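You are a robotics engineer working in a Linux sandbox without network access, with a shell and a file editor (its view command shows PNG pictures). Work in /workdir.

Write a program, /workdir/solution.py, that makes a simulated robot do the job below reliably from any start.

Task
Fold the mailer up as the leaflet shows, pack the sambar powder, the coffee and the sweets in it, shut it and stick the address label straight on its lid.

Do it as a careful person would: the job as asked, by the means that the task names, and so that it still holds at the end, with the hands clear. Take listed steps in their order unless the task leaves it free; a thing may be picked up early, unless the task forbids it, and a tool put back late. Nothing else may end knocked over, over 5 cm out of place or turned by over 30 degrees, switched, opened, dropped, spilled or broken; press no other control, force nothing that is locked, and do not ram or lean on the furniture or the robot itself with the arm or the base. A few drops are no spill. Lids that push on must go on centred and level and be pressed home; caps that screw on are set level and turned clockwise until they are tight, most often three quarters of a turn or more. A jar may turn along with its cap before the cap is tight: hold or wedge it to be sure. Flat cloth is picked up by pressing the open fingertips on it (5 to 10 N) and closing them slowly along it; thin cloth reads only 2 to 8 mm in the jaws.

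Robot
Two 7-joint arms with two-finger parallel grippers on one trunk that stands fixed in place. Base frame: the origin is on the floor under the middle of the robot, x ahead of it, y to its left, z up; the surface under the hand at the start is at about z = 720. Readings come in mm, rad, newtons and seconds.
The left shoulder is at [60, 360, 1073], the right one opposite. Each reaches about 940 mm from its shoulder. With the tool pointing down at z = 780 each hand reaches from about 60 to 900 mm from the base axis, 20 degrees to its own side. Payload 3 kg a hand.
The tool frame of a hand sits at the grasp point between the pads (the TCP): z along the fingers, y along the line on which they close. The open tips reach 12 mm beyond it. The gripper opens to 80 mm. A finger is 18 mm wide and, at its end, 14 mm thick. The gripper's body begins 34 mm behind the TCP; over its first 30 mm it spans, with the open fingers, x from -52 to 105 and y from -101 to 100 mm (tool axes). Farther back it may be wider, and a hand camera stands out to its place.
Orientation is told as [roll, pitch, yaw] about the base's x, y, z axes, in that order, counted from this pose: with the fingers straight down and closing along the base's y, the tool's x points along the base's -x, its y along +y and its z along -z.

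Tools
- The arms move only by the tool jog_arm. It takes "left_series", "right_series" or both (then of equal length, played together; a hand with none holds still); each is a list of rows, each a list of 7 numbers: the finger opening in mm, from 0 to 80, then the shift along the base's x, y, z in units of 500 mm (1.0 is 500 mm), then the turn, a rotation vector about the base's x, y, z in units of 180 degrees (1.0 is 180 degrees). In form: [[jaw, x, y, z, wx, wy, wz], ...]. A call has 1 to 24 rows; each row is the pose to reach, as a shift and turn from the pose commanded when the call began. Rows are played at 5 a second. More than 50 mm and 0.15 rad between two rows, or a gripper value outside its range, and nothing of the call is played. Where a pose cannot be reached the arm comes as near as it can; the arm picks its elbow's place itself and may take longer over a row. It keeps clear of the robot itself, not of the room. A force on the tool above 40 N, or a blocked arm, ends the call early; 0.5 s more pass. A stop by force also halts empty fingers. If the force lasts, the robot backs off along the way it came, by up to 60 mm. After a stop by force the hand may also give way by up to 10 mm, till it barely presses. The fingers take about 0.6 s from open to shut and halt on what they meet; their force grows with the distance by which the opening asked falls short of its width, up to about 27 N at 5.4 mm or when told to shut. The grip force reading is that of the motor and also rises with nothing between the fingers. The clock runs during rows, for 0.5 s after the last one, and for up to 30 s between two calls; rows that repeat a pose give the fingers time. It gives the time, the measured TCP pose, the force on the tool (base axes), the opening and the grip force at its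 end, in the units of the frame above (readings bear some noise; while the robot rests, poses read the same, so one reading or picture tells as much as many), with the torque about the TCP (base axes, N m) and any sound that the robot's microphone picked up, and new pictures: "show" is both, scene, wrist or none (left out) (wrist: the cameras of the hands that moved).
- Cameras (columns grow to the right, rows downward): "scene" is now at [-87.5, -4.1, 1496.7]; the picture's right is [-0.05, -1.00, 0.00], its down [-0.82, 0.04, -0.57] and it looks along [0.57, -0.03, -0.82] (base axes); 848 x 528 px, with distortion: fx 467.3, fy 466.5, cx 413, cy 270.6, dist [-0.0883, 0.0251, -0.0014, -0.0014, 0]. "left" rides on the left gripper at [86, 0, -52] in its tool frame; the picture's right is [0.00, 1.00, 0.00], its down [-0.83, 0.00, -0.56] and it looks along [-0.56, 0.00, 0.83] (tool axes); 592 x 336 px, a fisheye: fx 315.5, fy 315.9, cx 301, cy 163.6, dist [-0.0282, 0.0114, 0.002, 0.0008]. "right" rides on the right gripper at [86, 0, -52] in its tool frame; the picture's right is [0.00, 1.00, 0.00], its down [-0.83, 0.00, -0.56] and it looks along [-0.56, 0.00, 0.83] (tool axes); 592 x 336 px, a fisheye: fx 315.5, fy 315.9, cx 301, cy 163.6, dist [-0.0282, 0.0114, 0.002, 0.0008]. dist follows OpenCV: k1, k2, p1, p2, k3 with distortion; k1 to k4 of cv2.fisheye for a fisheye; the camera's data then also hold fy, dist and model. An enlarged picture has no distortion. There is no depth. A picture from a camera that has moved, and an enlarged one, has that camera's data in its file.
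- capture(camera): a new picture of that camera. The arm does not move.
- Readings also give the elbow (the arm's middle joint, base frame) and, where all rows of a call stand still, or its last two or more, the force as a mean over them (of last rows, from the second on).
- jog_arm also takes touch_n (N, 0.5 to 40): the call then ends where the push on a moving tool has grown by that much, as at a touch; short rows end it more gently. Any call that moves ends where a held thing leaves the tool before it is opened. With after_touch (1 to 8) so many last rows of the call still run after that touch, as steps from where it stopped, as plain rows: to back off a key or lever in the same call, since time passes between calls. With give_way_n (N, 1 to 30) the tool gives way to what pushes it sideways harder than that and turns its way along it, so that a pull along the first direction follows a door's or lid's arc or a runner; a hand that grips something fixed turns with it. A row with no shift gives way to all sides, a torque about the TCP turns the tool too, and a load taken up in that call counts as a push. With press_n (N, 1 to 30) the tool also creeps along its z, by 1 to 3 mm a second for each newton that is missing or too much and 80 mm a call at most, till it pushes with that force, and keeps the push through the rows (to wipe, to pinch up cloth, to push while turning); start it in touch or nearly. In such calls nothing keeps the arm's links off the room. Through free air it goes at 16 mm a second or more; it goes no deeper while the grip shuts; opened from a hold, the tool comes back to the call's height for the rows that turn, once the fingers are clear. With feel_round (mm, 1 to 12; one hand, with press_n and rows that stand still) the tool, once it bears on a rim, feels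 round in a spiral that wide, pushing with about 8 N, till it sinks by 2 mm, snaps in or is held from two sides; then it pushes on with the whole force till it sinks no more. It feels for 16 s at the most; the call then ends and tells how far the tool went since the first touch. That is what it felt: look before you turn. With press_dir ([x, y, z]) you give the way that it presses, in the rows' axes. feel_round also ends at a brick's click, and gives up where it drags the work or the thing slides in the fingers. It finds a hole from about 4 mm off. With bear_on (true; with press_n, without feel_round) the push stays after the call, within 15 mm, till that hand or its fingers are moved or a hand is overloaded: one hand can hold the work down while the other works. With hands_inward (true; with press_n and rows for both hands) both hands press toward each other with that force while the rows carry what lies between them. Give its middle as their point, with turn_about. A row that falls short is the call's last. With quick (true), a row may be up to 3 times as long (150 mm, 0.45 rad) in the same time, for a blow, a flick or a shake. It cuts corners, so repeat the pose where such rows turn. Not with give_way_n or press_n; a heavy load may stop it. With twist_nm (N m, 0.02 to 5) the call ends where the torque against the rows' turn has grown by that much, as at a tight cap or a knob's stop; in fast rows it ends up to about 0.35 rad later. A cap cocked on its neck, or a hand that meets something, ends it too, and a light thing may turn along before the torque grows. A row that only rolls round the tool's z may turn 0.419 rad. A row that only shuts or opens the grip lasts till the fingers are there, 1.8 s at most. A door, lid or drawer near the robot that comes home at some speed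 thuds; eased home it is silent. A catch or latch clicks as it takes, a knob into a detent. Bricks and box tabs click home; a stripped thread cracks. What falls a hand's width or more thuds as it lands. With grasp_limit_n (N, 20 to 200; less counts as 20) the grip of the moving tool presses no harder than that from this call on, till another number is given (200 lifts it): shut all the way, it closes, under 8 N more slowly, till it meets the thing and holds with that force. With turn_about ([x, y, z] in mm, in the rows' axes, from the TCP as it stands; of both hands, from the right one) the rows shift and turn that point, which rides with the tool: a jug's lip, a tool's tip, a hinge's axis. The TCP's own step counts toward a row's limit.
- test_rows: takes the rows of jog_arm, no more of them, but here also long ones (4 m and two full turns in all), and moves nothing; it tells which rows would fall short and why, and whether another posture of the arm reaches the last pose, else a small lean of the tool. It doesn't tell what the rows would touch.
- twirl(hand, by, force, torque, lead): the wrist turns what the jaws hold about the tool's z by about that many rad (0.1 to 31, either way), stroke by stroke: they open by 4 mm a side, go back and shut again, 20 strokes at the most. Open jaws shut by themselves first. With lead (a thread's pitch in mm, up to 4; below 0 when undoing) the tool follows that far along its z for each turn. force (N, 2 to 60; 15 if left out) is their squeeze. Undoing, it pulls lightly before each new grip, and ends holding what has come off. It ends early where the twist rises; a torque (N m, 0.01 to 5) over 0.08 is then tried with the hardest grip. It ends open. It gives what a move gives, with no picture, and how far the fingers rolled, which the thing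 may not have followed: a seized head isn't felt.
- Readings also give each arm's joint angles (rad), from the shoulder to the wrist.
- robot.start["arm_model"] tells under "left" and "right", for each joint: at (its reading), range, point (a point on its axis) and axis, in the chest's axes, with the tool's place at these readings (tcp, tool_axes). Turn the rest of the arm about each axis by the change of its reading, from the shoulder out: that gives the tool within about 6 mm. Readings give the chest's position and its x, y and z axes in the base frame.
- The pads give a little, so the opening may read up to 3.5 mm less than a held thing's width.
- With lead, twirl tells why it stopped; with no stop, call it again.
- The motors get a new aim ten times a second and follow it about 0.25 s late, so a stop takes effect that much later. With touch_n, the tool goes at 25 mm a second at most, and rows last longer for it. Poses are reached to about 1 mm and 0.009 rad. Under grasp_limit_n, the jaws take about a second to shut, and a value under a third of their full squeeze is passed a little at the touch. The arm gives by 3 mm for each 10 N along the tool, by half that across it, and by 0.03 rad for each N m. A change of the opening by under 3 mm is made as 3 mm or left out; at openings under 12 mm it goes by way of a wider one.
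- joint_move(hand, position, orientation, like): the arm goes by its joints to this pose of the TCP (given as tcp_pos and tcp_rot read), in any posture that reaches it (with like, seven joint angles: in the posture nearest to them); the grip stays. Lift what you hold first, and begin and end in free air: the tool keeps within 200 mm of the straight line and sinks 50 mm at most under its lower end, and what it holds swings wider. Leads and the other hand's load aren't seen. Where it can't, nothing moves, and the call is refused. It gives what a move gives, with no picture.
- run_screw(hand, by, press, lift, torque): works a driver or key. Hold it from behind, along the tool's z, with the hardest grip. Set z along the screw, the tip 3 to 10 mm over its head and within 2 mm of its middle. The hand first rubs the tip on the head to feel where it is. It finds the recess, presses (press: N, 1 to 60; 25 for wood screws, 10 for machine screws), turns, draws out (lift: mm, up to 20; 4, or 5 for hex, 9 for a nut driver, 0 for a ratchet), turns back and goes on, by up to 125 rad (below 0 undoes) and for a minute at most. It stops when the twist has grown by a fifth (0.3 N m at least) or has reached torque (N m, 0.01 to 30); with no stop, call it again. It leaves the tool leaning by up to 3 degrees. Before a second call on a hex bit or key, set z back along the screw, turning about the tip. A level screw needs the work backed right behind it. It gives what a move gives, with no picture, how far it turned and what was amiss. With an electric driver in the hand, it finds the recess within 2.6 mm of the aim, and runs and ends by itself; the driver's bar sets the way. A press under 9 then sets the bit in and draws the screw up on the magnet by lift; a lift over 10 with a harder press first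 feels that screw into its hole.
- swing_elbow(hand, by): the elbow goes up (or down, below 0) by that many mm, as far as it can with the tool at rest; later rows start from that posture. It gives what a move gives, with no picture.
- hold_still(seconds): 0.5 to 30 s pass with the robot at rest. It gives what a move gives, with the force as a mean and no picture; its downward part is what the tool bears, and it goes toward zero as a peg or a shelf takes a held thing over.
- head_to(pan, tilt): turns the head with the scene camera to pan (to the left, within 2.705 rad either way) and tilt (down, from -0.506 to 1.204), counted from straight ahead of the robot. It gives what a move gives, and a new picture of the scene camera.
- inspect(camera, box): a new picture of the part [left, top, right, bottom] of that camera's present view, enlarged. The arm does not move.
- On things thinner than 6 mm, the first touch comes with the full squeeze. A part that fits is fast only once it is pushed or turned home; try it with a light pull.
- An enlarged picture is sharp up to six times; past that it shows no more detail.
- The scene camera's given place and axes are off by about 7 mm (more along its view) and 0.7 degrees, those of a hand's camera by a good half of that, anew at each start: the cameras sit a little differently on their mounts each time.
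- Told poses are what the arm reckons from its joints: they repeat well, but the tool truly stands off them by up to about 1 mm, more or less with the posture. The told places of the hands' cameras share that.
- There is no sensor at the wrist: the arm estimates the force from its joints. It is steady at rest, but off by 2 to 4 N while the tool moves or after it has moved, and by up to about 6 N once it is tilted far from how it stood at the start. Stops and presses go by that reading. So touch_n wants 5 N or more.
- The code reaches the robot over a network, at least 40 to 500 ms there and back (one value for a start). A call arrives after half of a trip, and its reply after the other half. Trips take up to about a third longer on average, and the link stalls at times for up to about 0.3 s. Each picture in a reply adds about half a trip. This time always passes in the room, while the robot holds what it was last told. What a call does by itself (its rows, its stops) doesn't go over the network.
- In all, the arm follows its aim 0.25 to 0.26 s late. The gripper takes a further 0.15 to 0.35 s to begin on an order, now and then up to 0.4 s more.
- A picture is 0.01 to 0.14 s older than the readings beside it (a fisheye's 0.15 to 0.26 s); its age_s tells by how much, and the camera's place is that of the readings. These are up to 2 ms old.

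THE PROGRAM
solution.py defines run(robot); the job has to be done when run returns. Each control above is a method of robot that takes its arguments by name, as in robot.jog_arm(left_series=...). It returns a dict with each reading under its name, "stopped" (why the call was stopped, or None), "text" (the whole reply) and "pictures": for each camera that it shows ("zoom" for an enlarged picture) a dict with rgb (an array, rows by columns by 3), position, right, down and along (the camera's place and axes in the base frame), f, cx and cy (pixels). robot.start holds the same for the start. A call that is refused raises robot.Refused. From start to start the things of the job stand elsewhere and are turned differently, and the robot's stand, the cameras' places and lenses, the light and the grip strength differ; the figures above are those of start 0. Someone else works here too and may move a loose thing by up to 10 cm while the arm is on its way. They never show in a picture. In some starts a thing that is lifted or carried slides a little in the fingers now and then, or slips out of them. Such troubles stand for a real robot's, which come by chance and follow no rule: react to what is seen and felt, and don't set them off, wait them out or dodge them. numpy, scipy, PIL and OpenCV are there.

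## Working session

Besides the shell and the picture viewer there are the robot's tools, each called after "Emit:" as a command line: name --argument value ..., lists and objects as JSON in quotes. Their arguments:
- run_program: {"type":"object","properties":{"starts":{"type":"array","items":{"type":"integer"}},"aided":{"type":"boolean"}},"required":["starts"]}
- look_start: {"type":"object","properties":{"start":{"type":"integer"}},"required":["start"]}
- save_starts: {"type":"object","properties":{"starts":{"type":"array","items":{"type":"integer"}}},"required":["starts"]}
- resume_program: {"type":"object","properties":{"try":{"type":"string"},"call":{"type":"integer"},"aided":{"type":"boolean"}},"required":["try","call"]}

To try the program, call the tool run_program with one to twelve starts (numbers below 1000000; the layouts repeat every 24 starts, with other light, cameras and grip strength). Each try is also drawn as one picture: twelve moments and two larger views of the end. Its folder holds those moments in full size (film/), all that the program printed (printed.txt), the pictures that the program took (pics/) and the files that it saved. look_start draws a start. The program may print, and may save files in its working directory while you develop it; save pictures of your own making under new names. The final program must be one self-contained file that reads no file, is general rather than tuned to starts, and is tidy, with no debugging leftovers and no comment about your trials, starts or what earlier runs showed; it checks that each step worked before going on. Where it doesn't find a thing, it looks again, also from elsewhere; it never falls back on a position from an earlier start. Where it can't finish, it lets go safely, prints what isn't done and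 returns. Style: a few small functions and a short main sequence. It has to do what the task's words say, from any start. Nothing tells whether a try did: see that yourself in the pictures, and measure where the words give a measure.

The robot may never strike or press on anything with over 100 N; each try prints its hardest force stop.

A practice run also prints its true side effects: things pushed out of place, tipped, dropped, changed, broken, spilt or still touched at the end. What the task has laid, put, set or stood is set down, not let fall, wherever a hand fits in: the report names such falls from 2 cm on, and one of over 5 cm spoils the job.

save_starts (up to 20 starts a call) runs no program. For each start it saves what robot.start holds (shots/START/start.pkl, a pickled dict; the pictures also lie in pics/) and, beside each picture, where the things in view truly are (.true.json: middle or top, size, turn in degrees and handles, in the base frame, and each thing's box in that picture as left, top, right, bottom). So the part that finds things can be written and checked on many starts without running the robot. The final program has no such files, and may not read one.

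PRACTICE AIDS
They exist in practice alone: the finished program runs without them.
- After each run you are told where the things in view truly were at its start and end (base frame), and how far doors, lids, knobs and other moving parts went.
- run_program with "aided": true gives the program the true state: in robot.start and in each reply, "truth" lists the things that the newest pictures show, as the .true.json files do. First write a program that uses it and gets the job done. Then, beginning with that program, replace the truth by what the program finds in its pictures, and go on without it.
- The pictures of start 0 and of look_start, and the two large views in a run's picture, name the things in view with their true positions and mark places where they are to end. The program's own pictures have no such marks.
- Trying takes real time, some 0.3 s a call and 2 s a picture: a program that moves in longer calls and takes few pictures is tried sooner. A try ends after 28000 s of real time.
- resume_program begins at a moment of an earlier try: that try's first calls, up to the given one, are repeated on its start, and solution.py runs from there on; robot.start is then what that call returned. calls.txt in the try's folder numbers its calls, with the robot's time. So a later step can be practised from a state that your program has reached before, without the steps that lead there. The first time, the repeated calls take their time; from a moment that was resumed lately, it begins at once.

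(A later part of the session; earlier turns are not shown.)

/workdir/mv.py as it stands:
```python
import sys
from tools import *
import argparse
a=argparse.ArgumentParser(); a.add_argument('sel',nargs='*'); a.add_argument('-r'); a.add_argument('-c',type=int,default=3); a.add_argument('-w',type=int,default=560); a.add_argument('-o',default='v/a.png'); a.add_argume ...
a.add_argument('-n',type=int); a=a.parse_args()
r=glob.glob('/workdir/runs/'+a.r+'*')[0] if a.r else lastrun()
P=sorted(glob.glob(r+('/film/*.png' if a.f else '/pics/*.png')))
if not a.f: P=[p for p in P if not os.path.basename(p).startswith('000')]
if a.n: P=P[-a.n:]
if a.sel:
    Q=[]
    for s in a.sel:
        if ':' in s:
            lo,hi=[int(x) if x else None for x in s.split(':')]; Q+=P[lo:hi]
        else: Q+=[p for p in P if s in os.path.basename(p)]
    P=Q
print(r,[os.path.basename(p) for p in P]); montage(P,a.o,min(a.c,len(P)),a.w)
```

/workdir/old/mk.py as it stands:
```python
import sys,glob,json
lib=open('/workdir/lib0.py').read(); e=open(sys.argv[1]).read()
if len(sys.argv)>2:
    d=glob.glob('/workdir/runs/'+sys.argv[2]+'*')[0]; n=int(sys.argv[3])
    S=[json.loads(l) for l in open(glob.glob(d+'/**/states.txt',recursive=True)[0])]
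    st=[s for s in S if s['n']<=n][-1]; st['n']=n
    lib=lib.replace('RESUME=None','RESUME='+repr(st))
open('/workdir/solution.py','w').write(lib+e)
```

Emit:
run_program --starts '[5]' --aided true

```text
start 5: the program ran to its end; ended at 84 s after 43 calls; force stops 0; side effects: parcel left inner is still touched; picture: runs/046_start5/film.png
truly, at the start (base frame, mm): mailer middle [489.0, -22.0, 721.0], turned -83.0 degrees; sambar powder middle [494.0, 397.0, 738.0], turned -135.0 degrees; mailer inside top [493.0, -22.0, 723.0], turned -83.0 degrees; coffee middle [558.0, 342.0, 738.0], turned -131.0 degrees; sweets middle [623.0, 287.0, 738.0], turned -127.0 degrees; address label middle [505.0, -467.0, 795.0], turned -46.0 degrees; mailer left inner wall middle [464.0, 179.0, 721.0], turned to 0.0 degrees (shut 90.0, open 0.0); mailer left wall top middle [468.0, 142.0, 721.0], turned to 0.0 degrees (shut 90.0, open 0.0); parcel goods board middle [558.0, 342.0, 724.0], turned -131.0 degrees; mailer left outer wall middle [473.0, 105.0, 721.0], turned to -0.0 degrees (shut 90.0, open 0.0); mailer left front ear middle [389.0, 80.0, 721.0], turned to -0.0 degrees (shut 90.0, open 0.0); mailer left back ear middle [561.0, 102.0, 721.0], turned to 0.0 degrees (shut 90.0, open 0.0); mailer right lid wing middle [677.0, -107.0, 721.0], turned to 0.0 degrees (shut 90.0, open 0.0); mailer right back ear middle [590.0, -124.0, 721.0], turned to 0.0 degrees (shut 90.0, open 0.0); mailer right inner wall middle [515.0, -224.0, 721.0], turned to 0.0 degrees (shut 90.0, open 0.0); mailer right wall top middle [510.0, -187.0, 721.0], turned to 0.0 degrees (shut 90.0, open 0.0)
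truly, at the end (base frame, mm): mailer middle [477.0, -16.0, 722.0], turned -92.0 degrees; sambar powder middle [494.0, 397.0, 738.0], turned -135.0 degrees; mailer inside top [481.0, -16.0, 723.0], turned -92.0 degrees; coffee middle [558.0, 342.0, 738.0], turned -131.0 degrees; address label middle [505.0, -467.0, 795.0], turned -46.0 degrees; mailer left wall top middle [482.0, 150.0, 721.0], turned to -0.3 degrees (shut 90.0, open 0.0); mailer left inner wall middle [483.0, 187.0, 721.0], turned to 0.3 degrees (shut 90.0, open 0.0); mailer left outer wall middle [481.0, 112.0, 722.0], turned to -0.0 degrees (shut 90.0, open 0.0); mailer left back ear middle [567.0, 95.0, 722.0], turned to 1.2 degrees (shut 90.0, open 0.0); mailer left front ear middle [417.0, 100.0, 753.0], turned to -0.1 degrees (shut 90.0, open 0.0); mailer front wall middle [414.0, -14.0, 755.0], turned to 74.8 degrees (shut 90.0, open 0.0); mailer left lid wing middle [655.0, 86.0, 722.0], turned to 1.1 degrees (shut 90.0, open 0.0); parcel goods board middle [558.0, 342.0, 724.0], turned -131.0 degrees; mailer right front ear middle [410.0, -128.0, 753.0], turned to 0.0 degrees (shut 90.0, open 0.0); mailer back wall middle [565.0, -19.0, 722.0], turned to -0.0 degrees (shut 90.0, open 0.0); mailer right outer wall middle [473.0, -144.0, 722.0], turned to 0.0 degrees (shut 90.0, open 0.0)
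truly, parts that move: mailer left inner wall turns from 90 (shut) to 0 (open) degrees: 0 at the start, 0 to 0.9 on the way, 0.3 at the end; mailer left wall top turns from 90 (shut) to 0 (open) degrees: 0 at the start, -0.3 to 5.6 on the way, -0.3 at the end; mailer left outer wall turns from 90 (shut) to 0 (open) degrees: -0 at the start, -0 to 2.8 on the way, -0 at the end; mailer left front ear turns from 90 (shut) to 0 (open) degrees: -0 at the start, -0.1 to -0 on the way, -0.1 at the end; mailer left back ear turns from 90 (shut) to 0 (open) degrees: 0 at the start, 0 to 1.4 on the way, 1.2 at the end; mailer right lid wing turns from 90 (shut) to 0 (open) degrees: 0 at the start, 0 to 0.8 on the way, 0.8 at the end; mailer right back ear turns from 90 (shut) to 0 (open) degrees: 0 at the start, 0 to 0 on the way, 0 at the end; mailer right inner wall turns from 90 (shut) to 0 (open) degrees: 0 at the start, 0 to 0 on the way, -0 at the end
```

```bash
cd /workdir; ./lg; python3 mv.py zoom -w 400 -c 4 >/dev/null
```

```text
== 046_start5
[4] start t=3 |l F(-0 0 -0) g0.0 |r F(1 1 -2) g0.0 |  M(489 -22 721 -83)
[10] dragged t=12 |l F(0 1 -1) g0.0 |r F(1 0 0) g0.0 |  M(473 -23 722 -97)
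[18] pried t=32 |l F(0 5 15) g59.8 |r F(1 1 -0) g0.0 | FW=29 M(477 -23 721 -97)
[26] FRONT t=53 |l F(-0 -0 -1) g0.0 |r F(1 1 0) g0.0 |  M(476 -23 722 -96)
[29] tipped t=62 |l F(1 2 3) g2.7 q5=0.3 q6=-0.0 |r F(-1 1 1) g79.9 | FW=90 LOW=3 LWT=6 M(477 -14 744 -96 tilt 9)
[31] hooked t=66 |l F(0 2 2) g2.7 q5=0.3 q6=-0.0 |r F(1 -0 0) g80.1 | BW=2 FW=91 LOW=3 LWT=5 M(477 -14 745 -96 tilt 9)
[37] handed over t=76 |l F(1 -5 24) g69.9 |r F(3 0 -1) g79.9 |  M(476 -16 722 -92)
[39] 60 t=79 |l F(0 -5 23) g69.9 |r F(1 1 1) g79.9 | FW=75 M(476 -16 722 -92)
  [40] || right SHORT: row 15 (row 15: the arm would meet the other arm; short by 19.0 mm and 0.052 rad)
TROUBLE a pose is out of reach
[43] end t=83 |l F(-1 -5 24) g69.9 |r F(2 -0 -1) g0.0 | FW=75 M(477 -16 722 -92)
```

View /workdir/v/a.png

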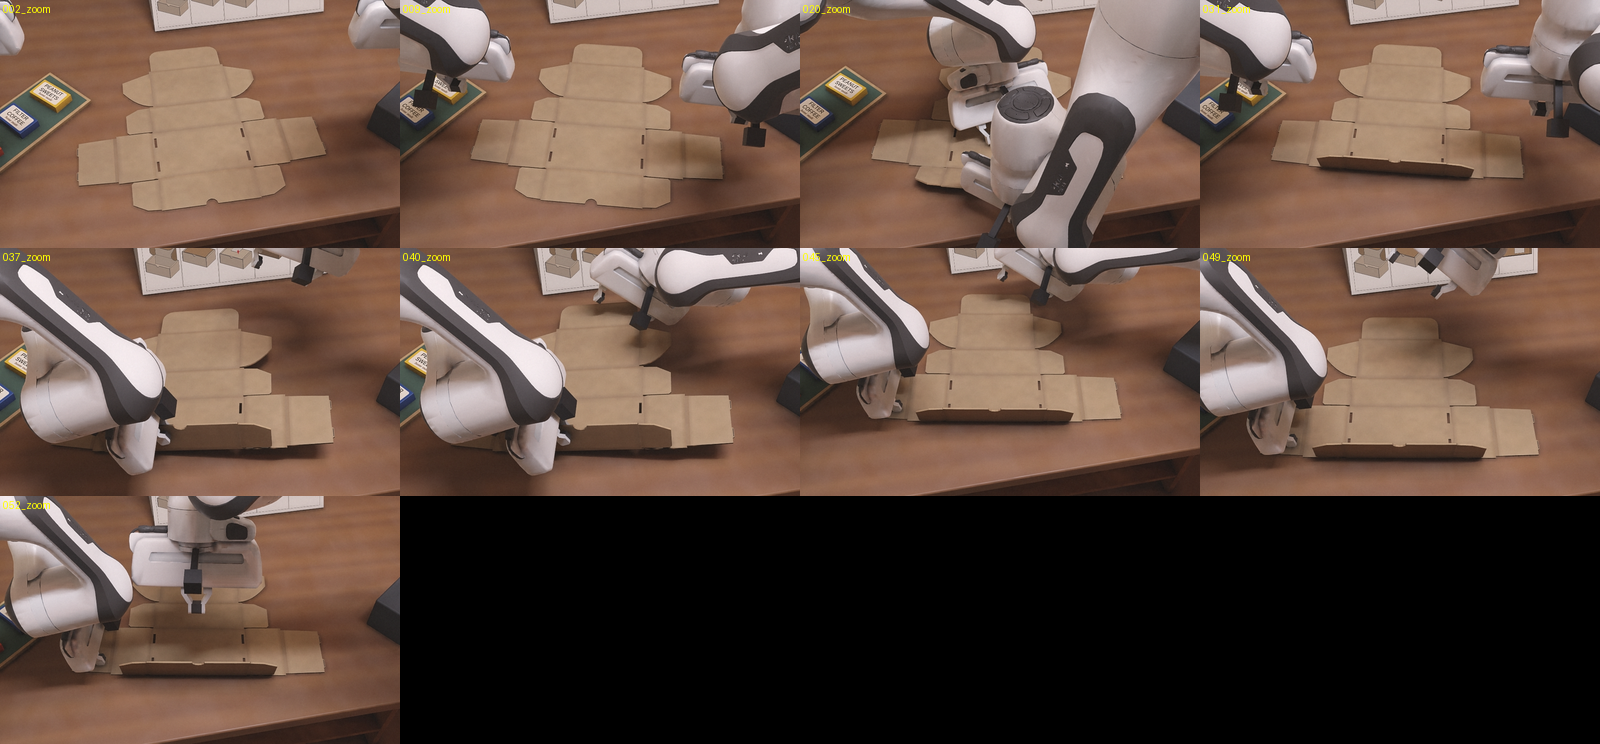

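```bash
cd /workdir && ls
```

```text
chk.py
dev.py
fake.py
lg
lib0.py
log.txt
m1.py
mk.py
mv.py
old
p0_core.py
p1_model.py
p3_steps.py
pics
runs
shots
solution.py
start0
t1.py
t2.py
tools.py
top.py
v
```

```bash
cd /workdir && cat p0_core.py p1_model.py
```

```text
"""Fold a mailer, pack three cartons in it, shut it and stick the address label on its lid.

Lengths are in mm and angles in degrees. The mailer's frame has its origin on the table under the
middle of the base, u to the right, v toward the lid and z up.
"""
from collections import namedtuple

import cv2
import numpy as np
from scipy import ndimage, optimize
from scipy.spatial.transform import Rotation

TABLE = 720.0
X, Y, Z = np.eye(3)
SIDE = {'right': 1, 'left': -1}
OTHER = {'right': 'left', 'left': 'right'}


class Trouble(Exception):
    """A step did not come out as it should."""


# ---------------------------------------------------------------- poses and motion

DOWN = np.diag([-1.0, 1.0, -1.0])                                # tool axes at zero roll, pitch and yaw
UPRIGHT = np.array([[0.0, -1, 0], [-1, 0, 0], [0, 0, -1]])       # jaws close along u, camera toward -v
TIP, THICK = 12.4, 13.5                                          # a fingertip's reach and thickness
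FAST, BRISK, SLOW, CREEP = 45.0, 15.0, 5.0, 1.5                  # mm a row

Way = namedtuple('Way', 'p R jaw step')


def rot(axis, angle):
    return Rotation.from_rotvec(np.radians(angle) * np.asarray(axis, float)).as_matrix()


def arc(angle):
    return np.array([np.cos(np.radians(angle)), np.sin(np.radians(angle))])


def attitude(yaw=0.0, to_u=0.0, to_v=0.0):
    """The upright hand, turned by yaw and then leaning toward +u and +v."""
    return rot(X, -to_v) @ rot(Y, to_u) @ rot(Z, yaw) @ UPRIGHT


def foremost(R, way, jaw=0.0):
    """The point of the fingertips, in tool axes, that lies farthest along a direction."""
    corners = np.array([[x, y * (jaw / 2 + THICK), TIP] for x in (-9, 9) for y in (-1, 1)])
    reach = corners @ R.T @ np.asarray(way, float)
    return corners[reach > reach.max() - 0.01].mean(0)


def between(keys, step):
    """Rows of numbers that lead from key row to key row, changing by no more than step."""
    keys = np.array(keys, float)
    rows = [keys[0]]
    for a, b in zip(keys, keys[1:]):
        rows += list(np.linspace(a, b, int(np.ceil(np.abs(b - a).max() / step)) + 1)[1:])
    return rows


class Frame:
    """A level frame on the table. With side -1 it is mirrored, so that one plan serves both hands."""

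    def __init__(self, x, y, yaw, side=1):
        self.pose, self.side = np.array([x, y, yaw], float), side
        self.origin = np.array([x, y, TABLE])
        self.axes = rot(Z, yaw) @ np.diag([side, 1.0, 1.0])

    def of(self, hand):
        return Frame(*self.pose, SIDE[hand])

    def world(self, points):
        return self.origin + np.asarray(points, float) @ self.axes.T

    def local(self, points):
        return (np.asarray(points, float) - self.origin) @ self.axes

    def way(self, point, R, jaw=0.0, step=FAST, tool=(0, 0, TIP)):
        """The waypoint that puts a point of the tool on a point of this frame."""
        return Way(self.world(np.asarray(point, float) - R @ np.asarray(tool, float)),
                   self.axes @ R @ np.diag([1.0, self.side, 1.0]), jaw, step)


def swing_twist(hand, way):
    """An orientation as a lean and a twist, the twist counted within the wrist's range."""
    along = way.R[:, 2]
    lean = Rotation.align_vectors([along], [-Z])[0]
    flat = lean.inv().as_matrix() @ way.R @ DOWN
    wrist = way.p - 207 * along
    middle = np.arctan2(wrist[1] + 360 * SIDE[hand], wrist[0] - 60) + SIDE[hand] * np.pi / 4
    twist = (np.arctan2(flat[1, 0], flat[0, 0]) - middle + np.pi) % (2 * np.pi) - np.pi + middle
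    return np.r_[lean.as_rotvec(), twist]


def rows_between(hand, a, b):
    """Poses from waypoint a to b, close enough together for jog_arm."""
    first, last = swing_twist(hand, a), swing_twist(hand, b)
    count = max(1, int(np.ceil(np.linalg.norm(b.p - a.p) / b.step - 1e-6)))
    while True:
        parts = np.linspace(0, 1, count + 1)
        angles = first + np.outer(parts, last - first)
        turns = Rotation.from_rotvec(angles[:, :3]) * Rotation.from_rotvec(np.outer(angles[:, 3], Z))
        if (turns[1:] * turns[:-1].inv()).magnitude().max() < 0.147:
            return [Way(a.p + f * (b.p - a.p), R @ DOWN, a.jaw + f * (b.jaw - a.jaw), b.step)
                    for f, R in zip(parts[1:], turns.as_matrix()[1:])]
        count += 1


class Arms:
    """Plays waypoints and keeps what each hand was last told and what the robot last replied."""

    def __init__(self, robot):
        self.robot, self.reply, self.heard = robot, robot.start, ''
        self.at = {hand: self.measured(hand, self.gap(hand)) for hand in SIDE}

    def gap(self, hand):
        return float(self.reply[hand + '_finger_gap'])

    def force(self, hand):
        return np.array(self.reply[hand + '_force'], float)

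    def measured(self, hand, jaw):
        R = Rotation.from_euler('xyz', self.reply[hand + '_tcp_rot']).as_matrix() @ DOWN
        return Way(np.array(self.reply[hand + '_tcp_pos'], float), R, jaw, FAST)

    def jaws(self, hand, *openings):
        return [self.at[hand]._replace(jaw=jaw) for jaw in openings]

    def raised(self, hand, by, step=FAST):
        return self.at[hand]._replace(p=self.at[hand].p + by * Z, step=step)

    def wait(self, seconds):
        self.reply = self.robot.hold_still(seconds=seconds)

    def move(self, hand, ways, **options):
        self.move_both({hand: ways}, **options)

    def move_both(self, plans, **options):
        rows = {hand: [row for a, b in zip([self.at[hand]] + ways, ways) for row in rows_between(hand, a, b)]
                for hand, ways in plans.items()}
        count, done = max(map(len, rows.values())), 0
        rows = {hand: r + r[-1:] * (count - len(r)) for hand, r in rows.items()}
        while done < count:
            done += self.play({hand: r[done:done + 24] for hand, r in rows.items()}, options)

    def play(self, rows, options):
        """One call of jog_arm; gives the number of rows that are dealt with."""
        series = {hand + '_series': [
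            [float(np.clip(w.jaw, 0, 80)), *map(float, (w.p - self.at[hand].p) / 500),
             *map(float, Rotation.from_matrix(w.R @ self.at[hand].R.T).as_rotvec() / np.pi)] for w in ways]
            for hand, ways in rows.items()}
        self.reply = self.robot.jog_arm(**series, **options)
        stopped, text = self.reply['stopped'], self.reply['text']
        self.heard += text
        if not stopped and 'out of reach' not in text:
            self.at.update({hand: ways[-1] for hand, ways in rows.items()})
            return 24
        self.at.update({hand: self.measured(hand, self.gap(hand)) for hand in rows})
        if stopped and 'left the tool' in stopped:
            return int(stopped.split('row')[1].split()[0])
        raise Trouble(stopped or 'a pose is out of reach')


# ---------------------------------------------------------------- the mailer's shape

def both_halves(outline):
    return outline + [(-u, v) for u, v in reversed(outline)]


def make_panels():
    """For each panel of the flat blank: its parent, a point of its crease, the crease's axis, its outline."""
    notch = [tuple(np.array([0, -121.5]) + 10 * arc(a)) for a in (0, 36, 72)]
    corner = [tuple(np.array([53, 266]) + 25 * arc(a)) for a in (0, 22, 45, 68, 90)]
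    ear = [(90, 57), (136, 57), (139, 60), (139, 106), (115, 119.5), (90, 119.5)]
    wing = [(81.3, 125), (100, 130), (120, 143), (143, 168), (143, 200), (81.3, 222)]
    panels = {
        'base': (None, (0, 0), X, both_halves([(93, -54), (93, 54)])),
        'front': ('base', (0, -54), -X, both_halves([(90, -54), (90, -121.5)] + notch)),
        'back': ('base', (0, 54), X, both_halves([(90, 54), (90, 122.3)])),
        'lid': ('back', (0, 122.3), X, both_halves([(81.3, 122.3), (81.3, 226.8)])),
        'tuck': ('lid', (0, 226.8), X, both_halves([(78, 226.8)] + corner))}
    for hand, s in SIDE.items():
        for name, parent, outline in (
                ('front ear', 'front', [(u, -v) for u, v in ear]), ('back ear', 'back', ear), ('wing', 'lid', wing),
                ('outer', 'base', [(93, -56), (162, -56), (162, 56), (93, 56)]),
                ('top', hand + ' outer', [(162, -52), (169, -52), (169, 52), (162, 52)]),
                ('inner', hand + ' top', [(169, -52), (237, -49), (237, 49), (169, 52)])):
            panels[f'{hand} {name}'] = (parent, (s * outline[0][0], 0), -s * Y, [(s * u, v) for u, v in outline])
    return panels


PANELS = make_panels()


def panel_poses(folds):
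    """For each panel, the rotation and shift that take it from the flat blank to its folded place."""
    poses = {None: (np.eye(3), np.zeros(3))}
    for name, (parent, point, axis, _) in PANELS.items():
        R, t = poses[parent]
        turn, pivot = rot(axis, folds.get(name, 0.0)), np.r_[point, 1.5]
        poses[name] = (R @ turn, t + R @ (pivot - turn @ pivot))
    return poses
```

```bash
cd /workdir && cat p3_steps.py dev.py m1.py mk.py
```

```text
# ---------------------------------------------------------------- holding and moving the mailer

def hover(F, u=230, v=-30, z=170):
    return F.way((u, v, z), UPRIGHT)


def pressing(F, u, v, R, jaw, depth):
    """Waypoints that set the fingertips down on the flat card and press."""
    tool = foremost(R, -Z, jaw)
    return [F.way((u, v, z), R, jaw, step, tool) for z, step in ((130, FAST), (30, 25), (7, 8), (3 - depth, CREEP))]


def lift_off(arms, hand, by=110):
    return [arms.raised(hand, 12, 4), arms.raised(hand, by)]


def carried(way, start, goal):
    """Waypoints that take a hand along while the mailer's frame goes from start to goal."""
    point, R = start.local(way.p), start.axes.T @ way.R
    scale = np.array([1, 1, 4])
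    return [Frame(*pose / scale).way(point, R, way.jaw, tool=(0, 0, 0))
            for pose in between([start.pose * scale, goal.pose * scale], 12)]


def drag(arms, M, goal):
    """Slides the flat blank under the fingertips of both hands."""
    arms.move_both({hand: pressing(M.of(hand), 125, 0, attitude(25 * SIDE[hand]), 0, 4) for hand in SIDE})
    arms.move_both({hand: carried(arms.at[hand], M, goal) for hand in SIDE})
    arms.move_both({hand: lift_off(arms, hand) + [hover(goal.of(hand))] for hand in SIDE})


def hold_front(arms, M, hand, u=55):
    """Pinches the front wall upright and bears on it a little."""
    F, R = M.of(hand), attitude(90, 15)
    arms.move(hand, [F.way((u + 90, -75, 130), R, 50), F.way((u + 15, -60, 100), R, 50), F.way((u, -57, 39), R, 50, BRISK)]
              + [F.way((u, -54.5, 39), R, jaw) for jaw in (30, 15, 0, 0)] + [F.way((u, -54.5, 36), R, 0, CREEP)])
    if not 1.5 < arms.gap(hand) < 5:
        raise Trouble('the front wall is not in the jaws')


def let_go(arms, M, hand):
    F = M.of(hand)
    arms.move(hand, arms.jaws(hand, 45, 45))
    arms.move(hand, [arms.raised(hand, 70, 25), F.way((190, -70, 150), attitude(60, 10)), hover(F)])


def tipping(F, way, angles):
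    """Waypoints that tip the held mailer about the crease on the holder's side."""
    pivot = F.world((93, 0, 0))
    turns = [rot(F.axes[:, 1], F.side * angle) for angle in angles]
    return [Way(pivot + R @ (way.p - pivot) + min(angle, 4) * Z, R @ way.R, 0, FAST) for R, angle in zip(turns, angles)]


# ---------------------------------------------------------------- folding

def pry_front(arms, M):
    """Lifts the front wall by the friction of a fingertip's corner on its edge."""
    F, R = M.of('right'), attitude(-25, 0, 2)
    tool = foremost(R, Y)

    def at(angle, reach, z, step):
        c, s = arc(angle)
        return F.way((40, -54 + min(3, angle / 10) - reach * c - 1.8 * s, 1.5 + z + reach * s - 1.8 * c), R, 0, step, tool)

    arms.move('right', [at(0, 76, 90, FAST), at(0, 76, 25, 25), at(0, 76, 6, 8), at(0, 74, 1.5, CREEP), at(0, 62.5, 1.5, CREEP),
                        at(0, 62.5, -1.2, CREEP), at(0, 62.5, -1.2, CREEP)])
    arms.move('right', [at(a, np.interp(a, [20, 50], [62.5, 64]), 0, SLOW) for a in [1, 2, *range(4, 68, 3)]])
    arms.move('right', [at(67, 76, 0, 4), at(67, 95, 0, BRISK), at(15, 100, 0, FAST)])


def crease_front(arms, M):
    F = M.of('right')

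    def at(angle, reach, step=BRISK):
        c, s = arc(angle)
        R = attitude(0, 0, -np.interp(angle, [90, 135], [20, 28]))
        return F.way((50, -54 - reach * c - 1.5 * s, 1.5 + reach * s - 1.5 * c), R, 0, step, (-9, 0, TIP))

    arms.move('right', [at(10, 92), at(10, 72)] + [at(*key) for key in between([(10, 72), (40, 50), (60, 50)], 5)]
              + [at(a, 50) for a in (70, 80, 90, 100, 110, 120, 128, 133, 135)])
    arms.wait(5)
    arms.move('right', [at(a, 50) for a in range(123, 50, -12)] + [at(55, 120, FAST), hover(F)])


def fold_front(arms, eyes, M):
    R = rot(Z, -26.5) @ attitude(0, 0, 35)
    arms.move('left', pressing(M.of('left'), -15, 30, R, 60, 7))
    pry_front(arms, M)
    M = eyes.mailer(M, 'pried')
    crease_front(arms, M)
    arms.move('left', lift_off(arms, 'left') + [hover(M.of('left'))])


def behind_back(F, angle, reach, u, yaw, to_u, to_v, jaw, step=FAST):
    """The outer fingertip on the outside of the back wall or of the lid in line with it."""
    c, s = arc(angle)
    return F.way((u, 54 + reach * c + 1.5 * s, 1.5 + reach * s - 1.5 * c), attitude(yaw, to_u, to_v), jaw, step, (9, -jaw / 2, TIP))


def fold_back(arms, eyes, M):
    L, F = M.of('left'), M.of('right')
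    hold_front(arms, M, 'left', 30)
    grip = arms.at['left']
    arms.move_both({'left': tipping(L, grip, range(2, 17, 2)), 'right': [behind_back(F, 40, 230, 170, 0, 20, 0, 80)]})
    eyes.peek(M, 'tipped', v=100)
    arms.move('right', [behind_back(F, 25, 212, 125, 0, 35, 0, 80), behind_back(F, 5.5, 192, 105, 0, 35, 0, 80, 20),
                        behind_back(F, 5.5, 192, 58, 0, 35, 0, 80, 10), behind_back(F, 10, 192, 56, 0, 35, 0, 80, 10)])
    eyes.peek(M, 'hooked', v=100)
    arms.move('left', tipping(L, grip, range(12, -1, -4)))
    arms.move('left', arms.jaws('left', 45, 45))
    arms.move('left', [arms.raised('left', 70, 25)] + pressing(L, 196, 0, attitude(90, 15), 70, 9))
    M = eyes.mailer(M, 'handed over')
    F = M.of('right')
    rise = [(10, 192, 56, 0, 35, 0, 80), (30, 195, 53, -10, 35, 0, 80), (60, 203, 50, -15, 35, 10, 80),
            (90, 207, 40, -15, 20, 25, 60), (110, 207, 15, -10, 0, 30, 0), (127, 205, -10, 0, 0, 30, 0)]
    over = [(127, 205, -10, 0, 0, 30, 0), (131, 85, -10, 0, 0, 28, 0), (135, 64, -10, 0, 0, 25, 0)]
    arms.move('right', [behind_back(F, *key) for key in between(rise[:3], 7)])
    eyes.peek(M, '60', v=100)
    arms.move('right', [behind_back(F, *key) for key in between(rise[2:], 9)])
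    eyes.peek(M, '127')
    arms.move('right', [behind_back(F, *key, 20) for key in over] + [behind_back(F, 148, 64, -10, 0, 0, 22, 0, 2.5)])
    eyes.peek(M, 'over')
    arms.wait(10)
    arms.move('right', [behind_back(F, *key, 20) for key in over[::-1]]
              + [behind_back(F, a, 207, -10, 0, 0, 30, 0) for a in range(120, 70, -9)]
              + [behind_back(F, 76, 270, 20, 0, 0, 25, 0), F.way((230, 60, 290), UPRIGHT), hover(F, 280, -30, 250)])


def fold_ears(arms, eyes, M, hand, front):
    F = M.of(hand)

    def back(angle, reach, z, turn, out, behind, jaw, step=BRISK):
        c, s = arc(angle)
        return F.way((90 + reach * c + 1.5 * s, 57 - reach * s + 1.5 * c, z), rot(Z, -turn) @ attitude(90, out, behind),
                     jaw, step, (-9, -jaw / 2, TIP))

    def fore(angle, reach, z=38, step=BRISK):
        c, s = arc(angle)
        return F.way((90 + reach * c + 1.5 * s, -54 - 36 * arc(front)[0] + reach * s - 1.5 * c, z), attitude(0, 12), 0, step,
                     (np.interp(angle, [80, 100], [-9, 9]), THICK, TIP))

    keys = [(-20, 38, 35, -12, 36, -3, 80), (0, 36, 35, -8, 37, 0, 78), (25, 36, 38, 25, 37, 7, 60), (50, 37, 40, 43, 34, 15, 58),
            (90, 39, 41, 78, 24, 15, 50), (140, 41, 42, 88, 22, 12, 44)]
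    arms.move(hand, [back(-10, 120, 130, -12, 30, -3, 80, FAST), back(-16, 62, 58, -12, 36, -3, 80, 25)]
              + [back(*key) for key in between(keys, 10)])
    eyes.peek(M, 'back ear', u=60 * F.side, half=70)
    arms.wait(4)
    arms.move(hand, [back(a, 41, 42, 88, 20, 12, 44) for a in (125, 110, 95, 80, 70)] + [back(70, 55, 100, 90, 10, 12, 44, 25)]
              + [fore(-32, 42, 100, FAST), fore(-32, 41)] + [fore(*key) for key in between([(-32, 41), (0, 34), (80, 40), (100, 34), (143, 40)], 14)])
    eyes.peek(M, 'front ear', u=60 * F.side, half=70)
    arms.wait(4)
    arms.move(hand, [fore(a, 40) for a in (125, 105, 85, 65)] + [fore(60, 45, 110, 25), hover(F)])


def raise_side(arms, eyes, M, hand):
    F, holder = M.of(hand), OTHER[hand]

    def under(angle, reach, lean, jaw, step=20):
        c, s = arc(angle)
        return F.way((93 + reach * c + 1.5 * s, -14, 1.5 + reach * s - 1.5 * c), attitude(0, lean), jaw, step, (0, -jaw / 2, TIP))

    grip = arms.at[holder]
    arms.move_both({holder: tipping(M.of(holder), grip, (2, 4, 6, 8)), hand: [under(35, 195, 20, 70, FAST)]})
    arms.move(hand, [under(8, 160, 28, 70), under(9.5, 135, 28, 70, 8), under(13, 133, 28, 70, 8)])
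    eyes.peek(M, 'hooked', u=120 * F.side)
    arms.move_both({holder: tipping(M.of(holder), grip, (6, 4, 2, 1, 0)), hand: [under(20, 130, 25, 70, 4)]})
    eyes.peek(M, 'lowered', u=120 * F.side)
    keys = [(20, 130, 25, 70), (50, 122, 15, 60), (75, 118, 8, 45), (94, 118, 0, 45)]
    arms.move(hand, [under(*key) for key in between(keys, 7)])
    eyes.peek(M, 'raised', u=60 * F.side)
    arms.wait(3)
    arms.move(hand, [under(a, 122, 8, 60) for a in range(85, 34, -10)] + [under(38, 175, 10, 60), F.way((215, -14, 150), attitude(0, 25))])
    eyes.peek(M, 'rest', u=60 * F.side)


def roll_side(arms, eyes, M, hand):
    F = M.of(hand)

    def at(u, z, lean, jaw, step=10):
        return F.way((u, -12, z), attitude(0, lean), jaw, step, (0, jaw / 2, TIP))

    arms.move(hand, [at(215, 92, 25, 0, 20), at(182, 92, 25, 0), at(145, 108, 18, 0), at(110, 112, 8, 20), at(86, 106, 0, 60), at(68, 90, 0, 70)])
    eyes.peek(M, 'over', u=60 * F.side, half=70)
    arms.move(hand, [at(62, 70, 0, 70, SLOW), at(62, 52, 0, 60, SLOW)]
              + [at(*key) for key in between([(62, 52, 0, 60), (62, 48, 0, 36), (70, 36, 0, 27), (80.5, 33, 0, 15)], 4)])
    eyes.peek(M, 'narrow', u=60 * F.side, half=70)
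    arms.move(hand, [at(80.5, 22, 0, 15, CREEP)])
    eyes.peek(M, 'palm', u=60 * F.side, half=70, cams=[hand])
    arms.move(hand, [at(89.5, 22, 0, 0), at(89.5, 22, 0, 0), at(89.5, 22, 0, 0), at(89.5, 22, 0, 0)])
    eyes.peek(M, 'shut', u=60 * F.side, half=70, cams=[hand])
    arms.move(hand, arms.jaws(hand, 40, 40) + [at(69.5, 34, 0, 40, 4), at(69.5, 110, 0, 40, 25), hover(F)])


# ================================================================ development harness
import json, time
RESUME=None
LOG=open('log.txt','w')
def log(*a): print(*a,file=LOG,flush=True)
class Spy:
    def __init__(s,robot):
        s._r=robot; s.start=robot.start; s.Refused=robot.Refused; s.n=RESUME['n'] if RESUME else 0; s.truth={}; s.arms=None; s.fresh=[]; s.extra=lambda:None
        s.note(robot.start)
    def note(s,r):
        s.fresh=r.get('truth') or []
        for t in s.fresh: s.truth[t['name']]=t
    def save(s):
        if s.arms:
            st={h:[w.p.tolist(),w.R.tolist(),float(w.jaw)] for h,w in s.arms.at.items()}; st['n']=s.n
            st['q']={h:list(s.arms.reply[h+'_joint angles']) for h in SIDE}; st['elbow']={h:list(s.arms.reply[h+'_elbow']) for h in SIDE}
            st['extra']=s.extra()
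            with open('states.txt','a') as f: print(json.dumps(st),file=f)
    def __getattr__(s,name):
        def call(**kw):
            s.save(); r=getattr(s._r,name)(**kw); s.n+=1; s.note(r)
            std=('stopped in','stops so far','t:','left_','right_','left joints','right joints','chest','head')
            extra=[l for l in r['text'].split('\n') if l.strip() and not l.startswith(std)]
            if r.get('stopped'): log(f'  [{s.n}] STOP',str(r['stopped'])[:110])
            if extra and name not in('capture','inspect','head_to'): log(f'  [{s.n}] ||',' / '.join(extra).replace('hand out of reach, approached as far as the arm can','SHORT')[:220])
            if s.fresh and r.get('pictures'):
                with open('truth.txt','a') as f: print(json.dumps({'n':s.n,'truth':s.fresh}),file=f)
            return r
        return call
def short(n): return ''.join(w[0] for w in n.split()[1:]).upper() if len(n.split())>2 and 'tuck' not in n else n.split()[1]
def report(arms,M,tag,things):
    o=f"[{arms.robot.n}] {tag} t={arms.reply['t']:.0f}"; fm=lambda a,n=0:' '.join(f'{x:.{n}f}' for x in a)
    for h in('left','right'):
        q=arms.reply[h+'_joint angles']
        o+=f" |{h[0]} F({fm(M.axes.T@arms.force(h))}) g{arms.gap(h):.1f}"+(f" q5={q[4]:.1f} q6={q[5]:.1f}" if abs(q[4])>1.6 or q[5]<0.1 else '')
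    o+=' | '+' '.join(sorted(f"{short(t['name'])}={t['now']:.0f}" for t in things.values() if 'now' in t and abs(t['now'])>1.6))
    t=things.get('mailer')
    if t: o+=f" M({fm(t['centre'])} {t['yaw']:.0f}"+(f" tilt {t['tilt']})" if t['tilt'] else ')')
    log(o)
class TrueEyes:
    def __init__(s,arms):
        s.arms=arms; s.r=arms.robot; s.cam=s.r.start['pictures'].get('scene') or s.r.capture(camera='scene')['pictures']['scene']
    def peek(s,M,tag,u=0,v=0,half=100,cams=()):
        pic=s.cam; d=M.world((u,v,40))-pic['position']; z=d@pic['along']
        c=np.array([pic['f']*(d@pic['right'])/z+pic['cx'],pic['f']*(d@pic['down'])/z+pic['cy']])
        s.r.inspect(camera='scene',box=[int(b) for b in(max(0,c[0]-half*1.6),max(0,c[1]-half),min(848,c[0]+half*1.6),min(528,c[1]+half))])
        T={t['name']:t for t in s.r.fresh}
        for c in cams:
            s.r.capture(camera=c); T.update({t['name']:t for t in s.r.fresh})
        report(s.arms,M,tag,T); return T
    def mailer(s,M,tag=''):
        t=s.peek(M,tag,v=30,half=110,cams=('left','right'))['mailer']
        return Frame(*t['centre'][:2],t['yaw'])
def run(robot):
    spy=Spy(robot); arms=spy.arms=Arms(spy)
    if RESUME:
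        for h in SIDE: arms.at[h]=Way(np.array(RESUME[h][0]),np.array(RESUME[h][1]),RESUME[h][2],FAST)
    eyes=TrueEyes(arms)
    if 'mailer' not in spy.truth: eyes.mailer(Frame(480,0,-90))
    t=spy.truth['mailer']; M=Frame(*t['centre'][:2],t['yaw'])
    try: main(arms,eyes,M)
    except Trouble as e:
        log('TROUBLE',str(e)[:100]); eyes.mailer(M,'end')
def main(arms,eyes,M):
    home=Frame(450,0,-90)
    arms.move_both({h:[hover(home.of(h),330,0,260)] for h in SIDE})
    M=eyes.mailer(M,'start')
    goal=Frame(470,M.pose[1],-100)
    drag(arms,M,goal); M=eyes.mailer(goal,'dragged')
    fold_front(arms,eyes,M); M=eyes.mailer(M,'FRONT')
    fold_back(arms,eyes,M); M=eyes.mailer(M,'BACK')
import sys,glob,json
src=''.join(open(f).read() for f in sorted(glob.glob('/workdir/p[0-8]_*.py')))+open('/workdir/dev.py').read()+open(sys.argv[1]).read()
if len(sys.argv)>2:
    d=glob.glob('/workdir/runs/'+sys.argv[2]+'*')[0]; n=int(sys.argv[3])
    S=[json.loads(l) for l in open(d+'/states.txt')]
    st=[s for s in S if s['n']<=n][-1]; st['n']=n
    src=src.replace('RESUME=None','RESUME='+repr(st))
open('/workdir/solution.py','w').write(src)
```

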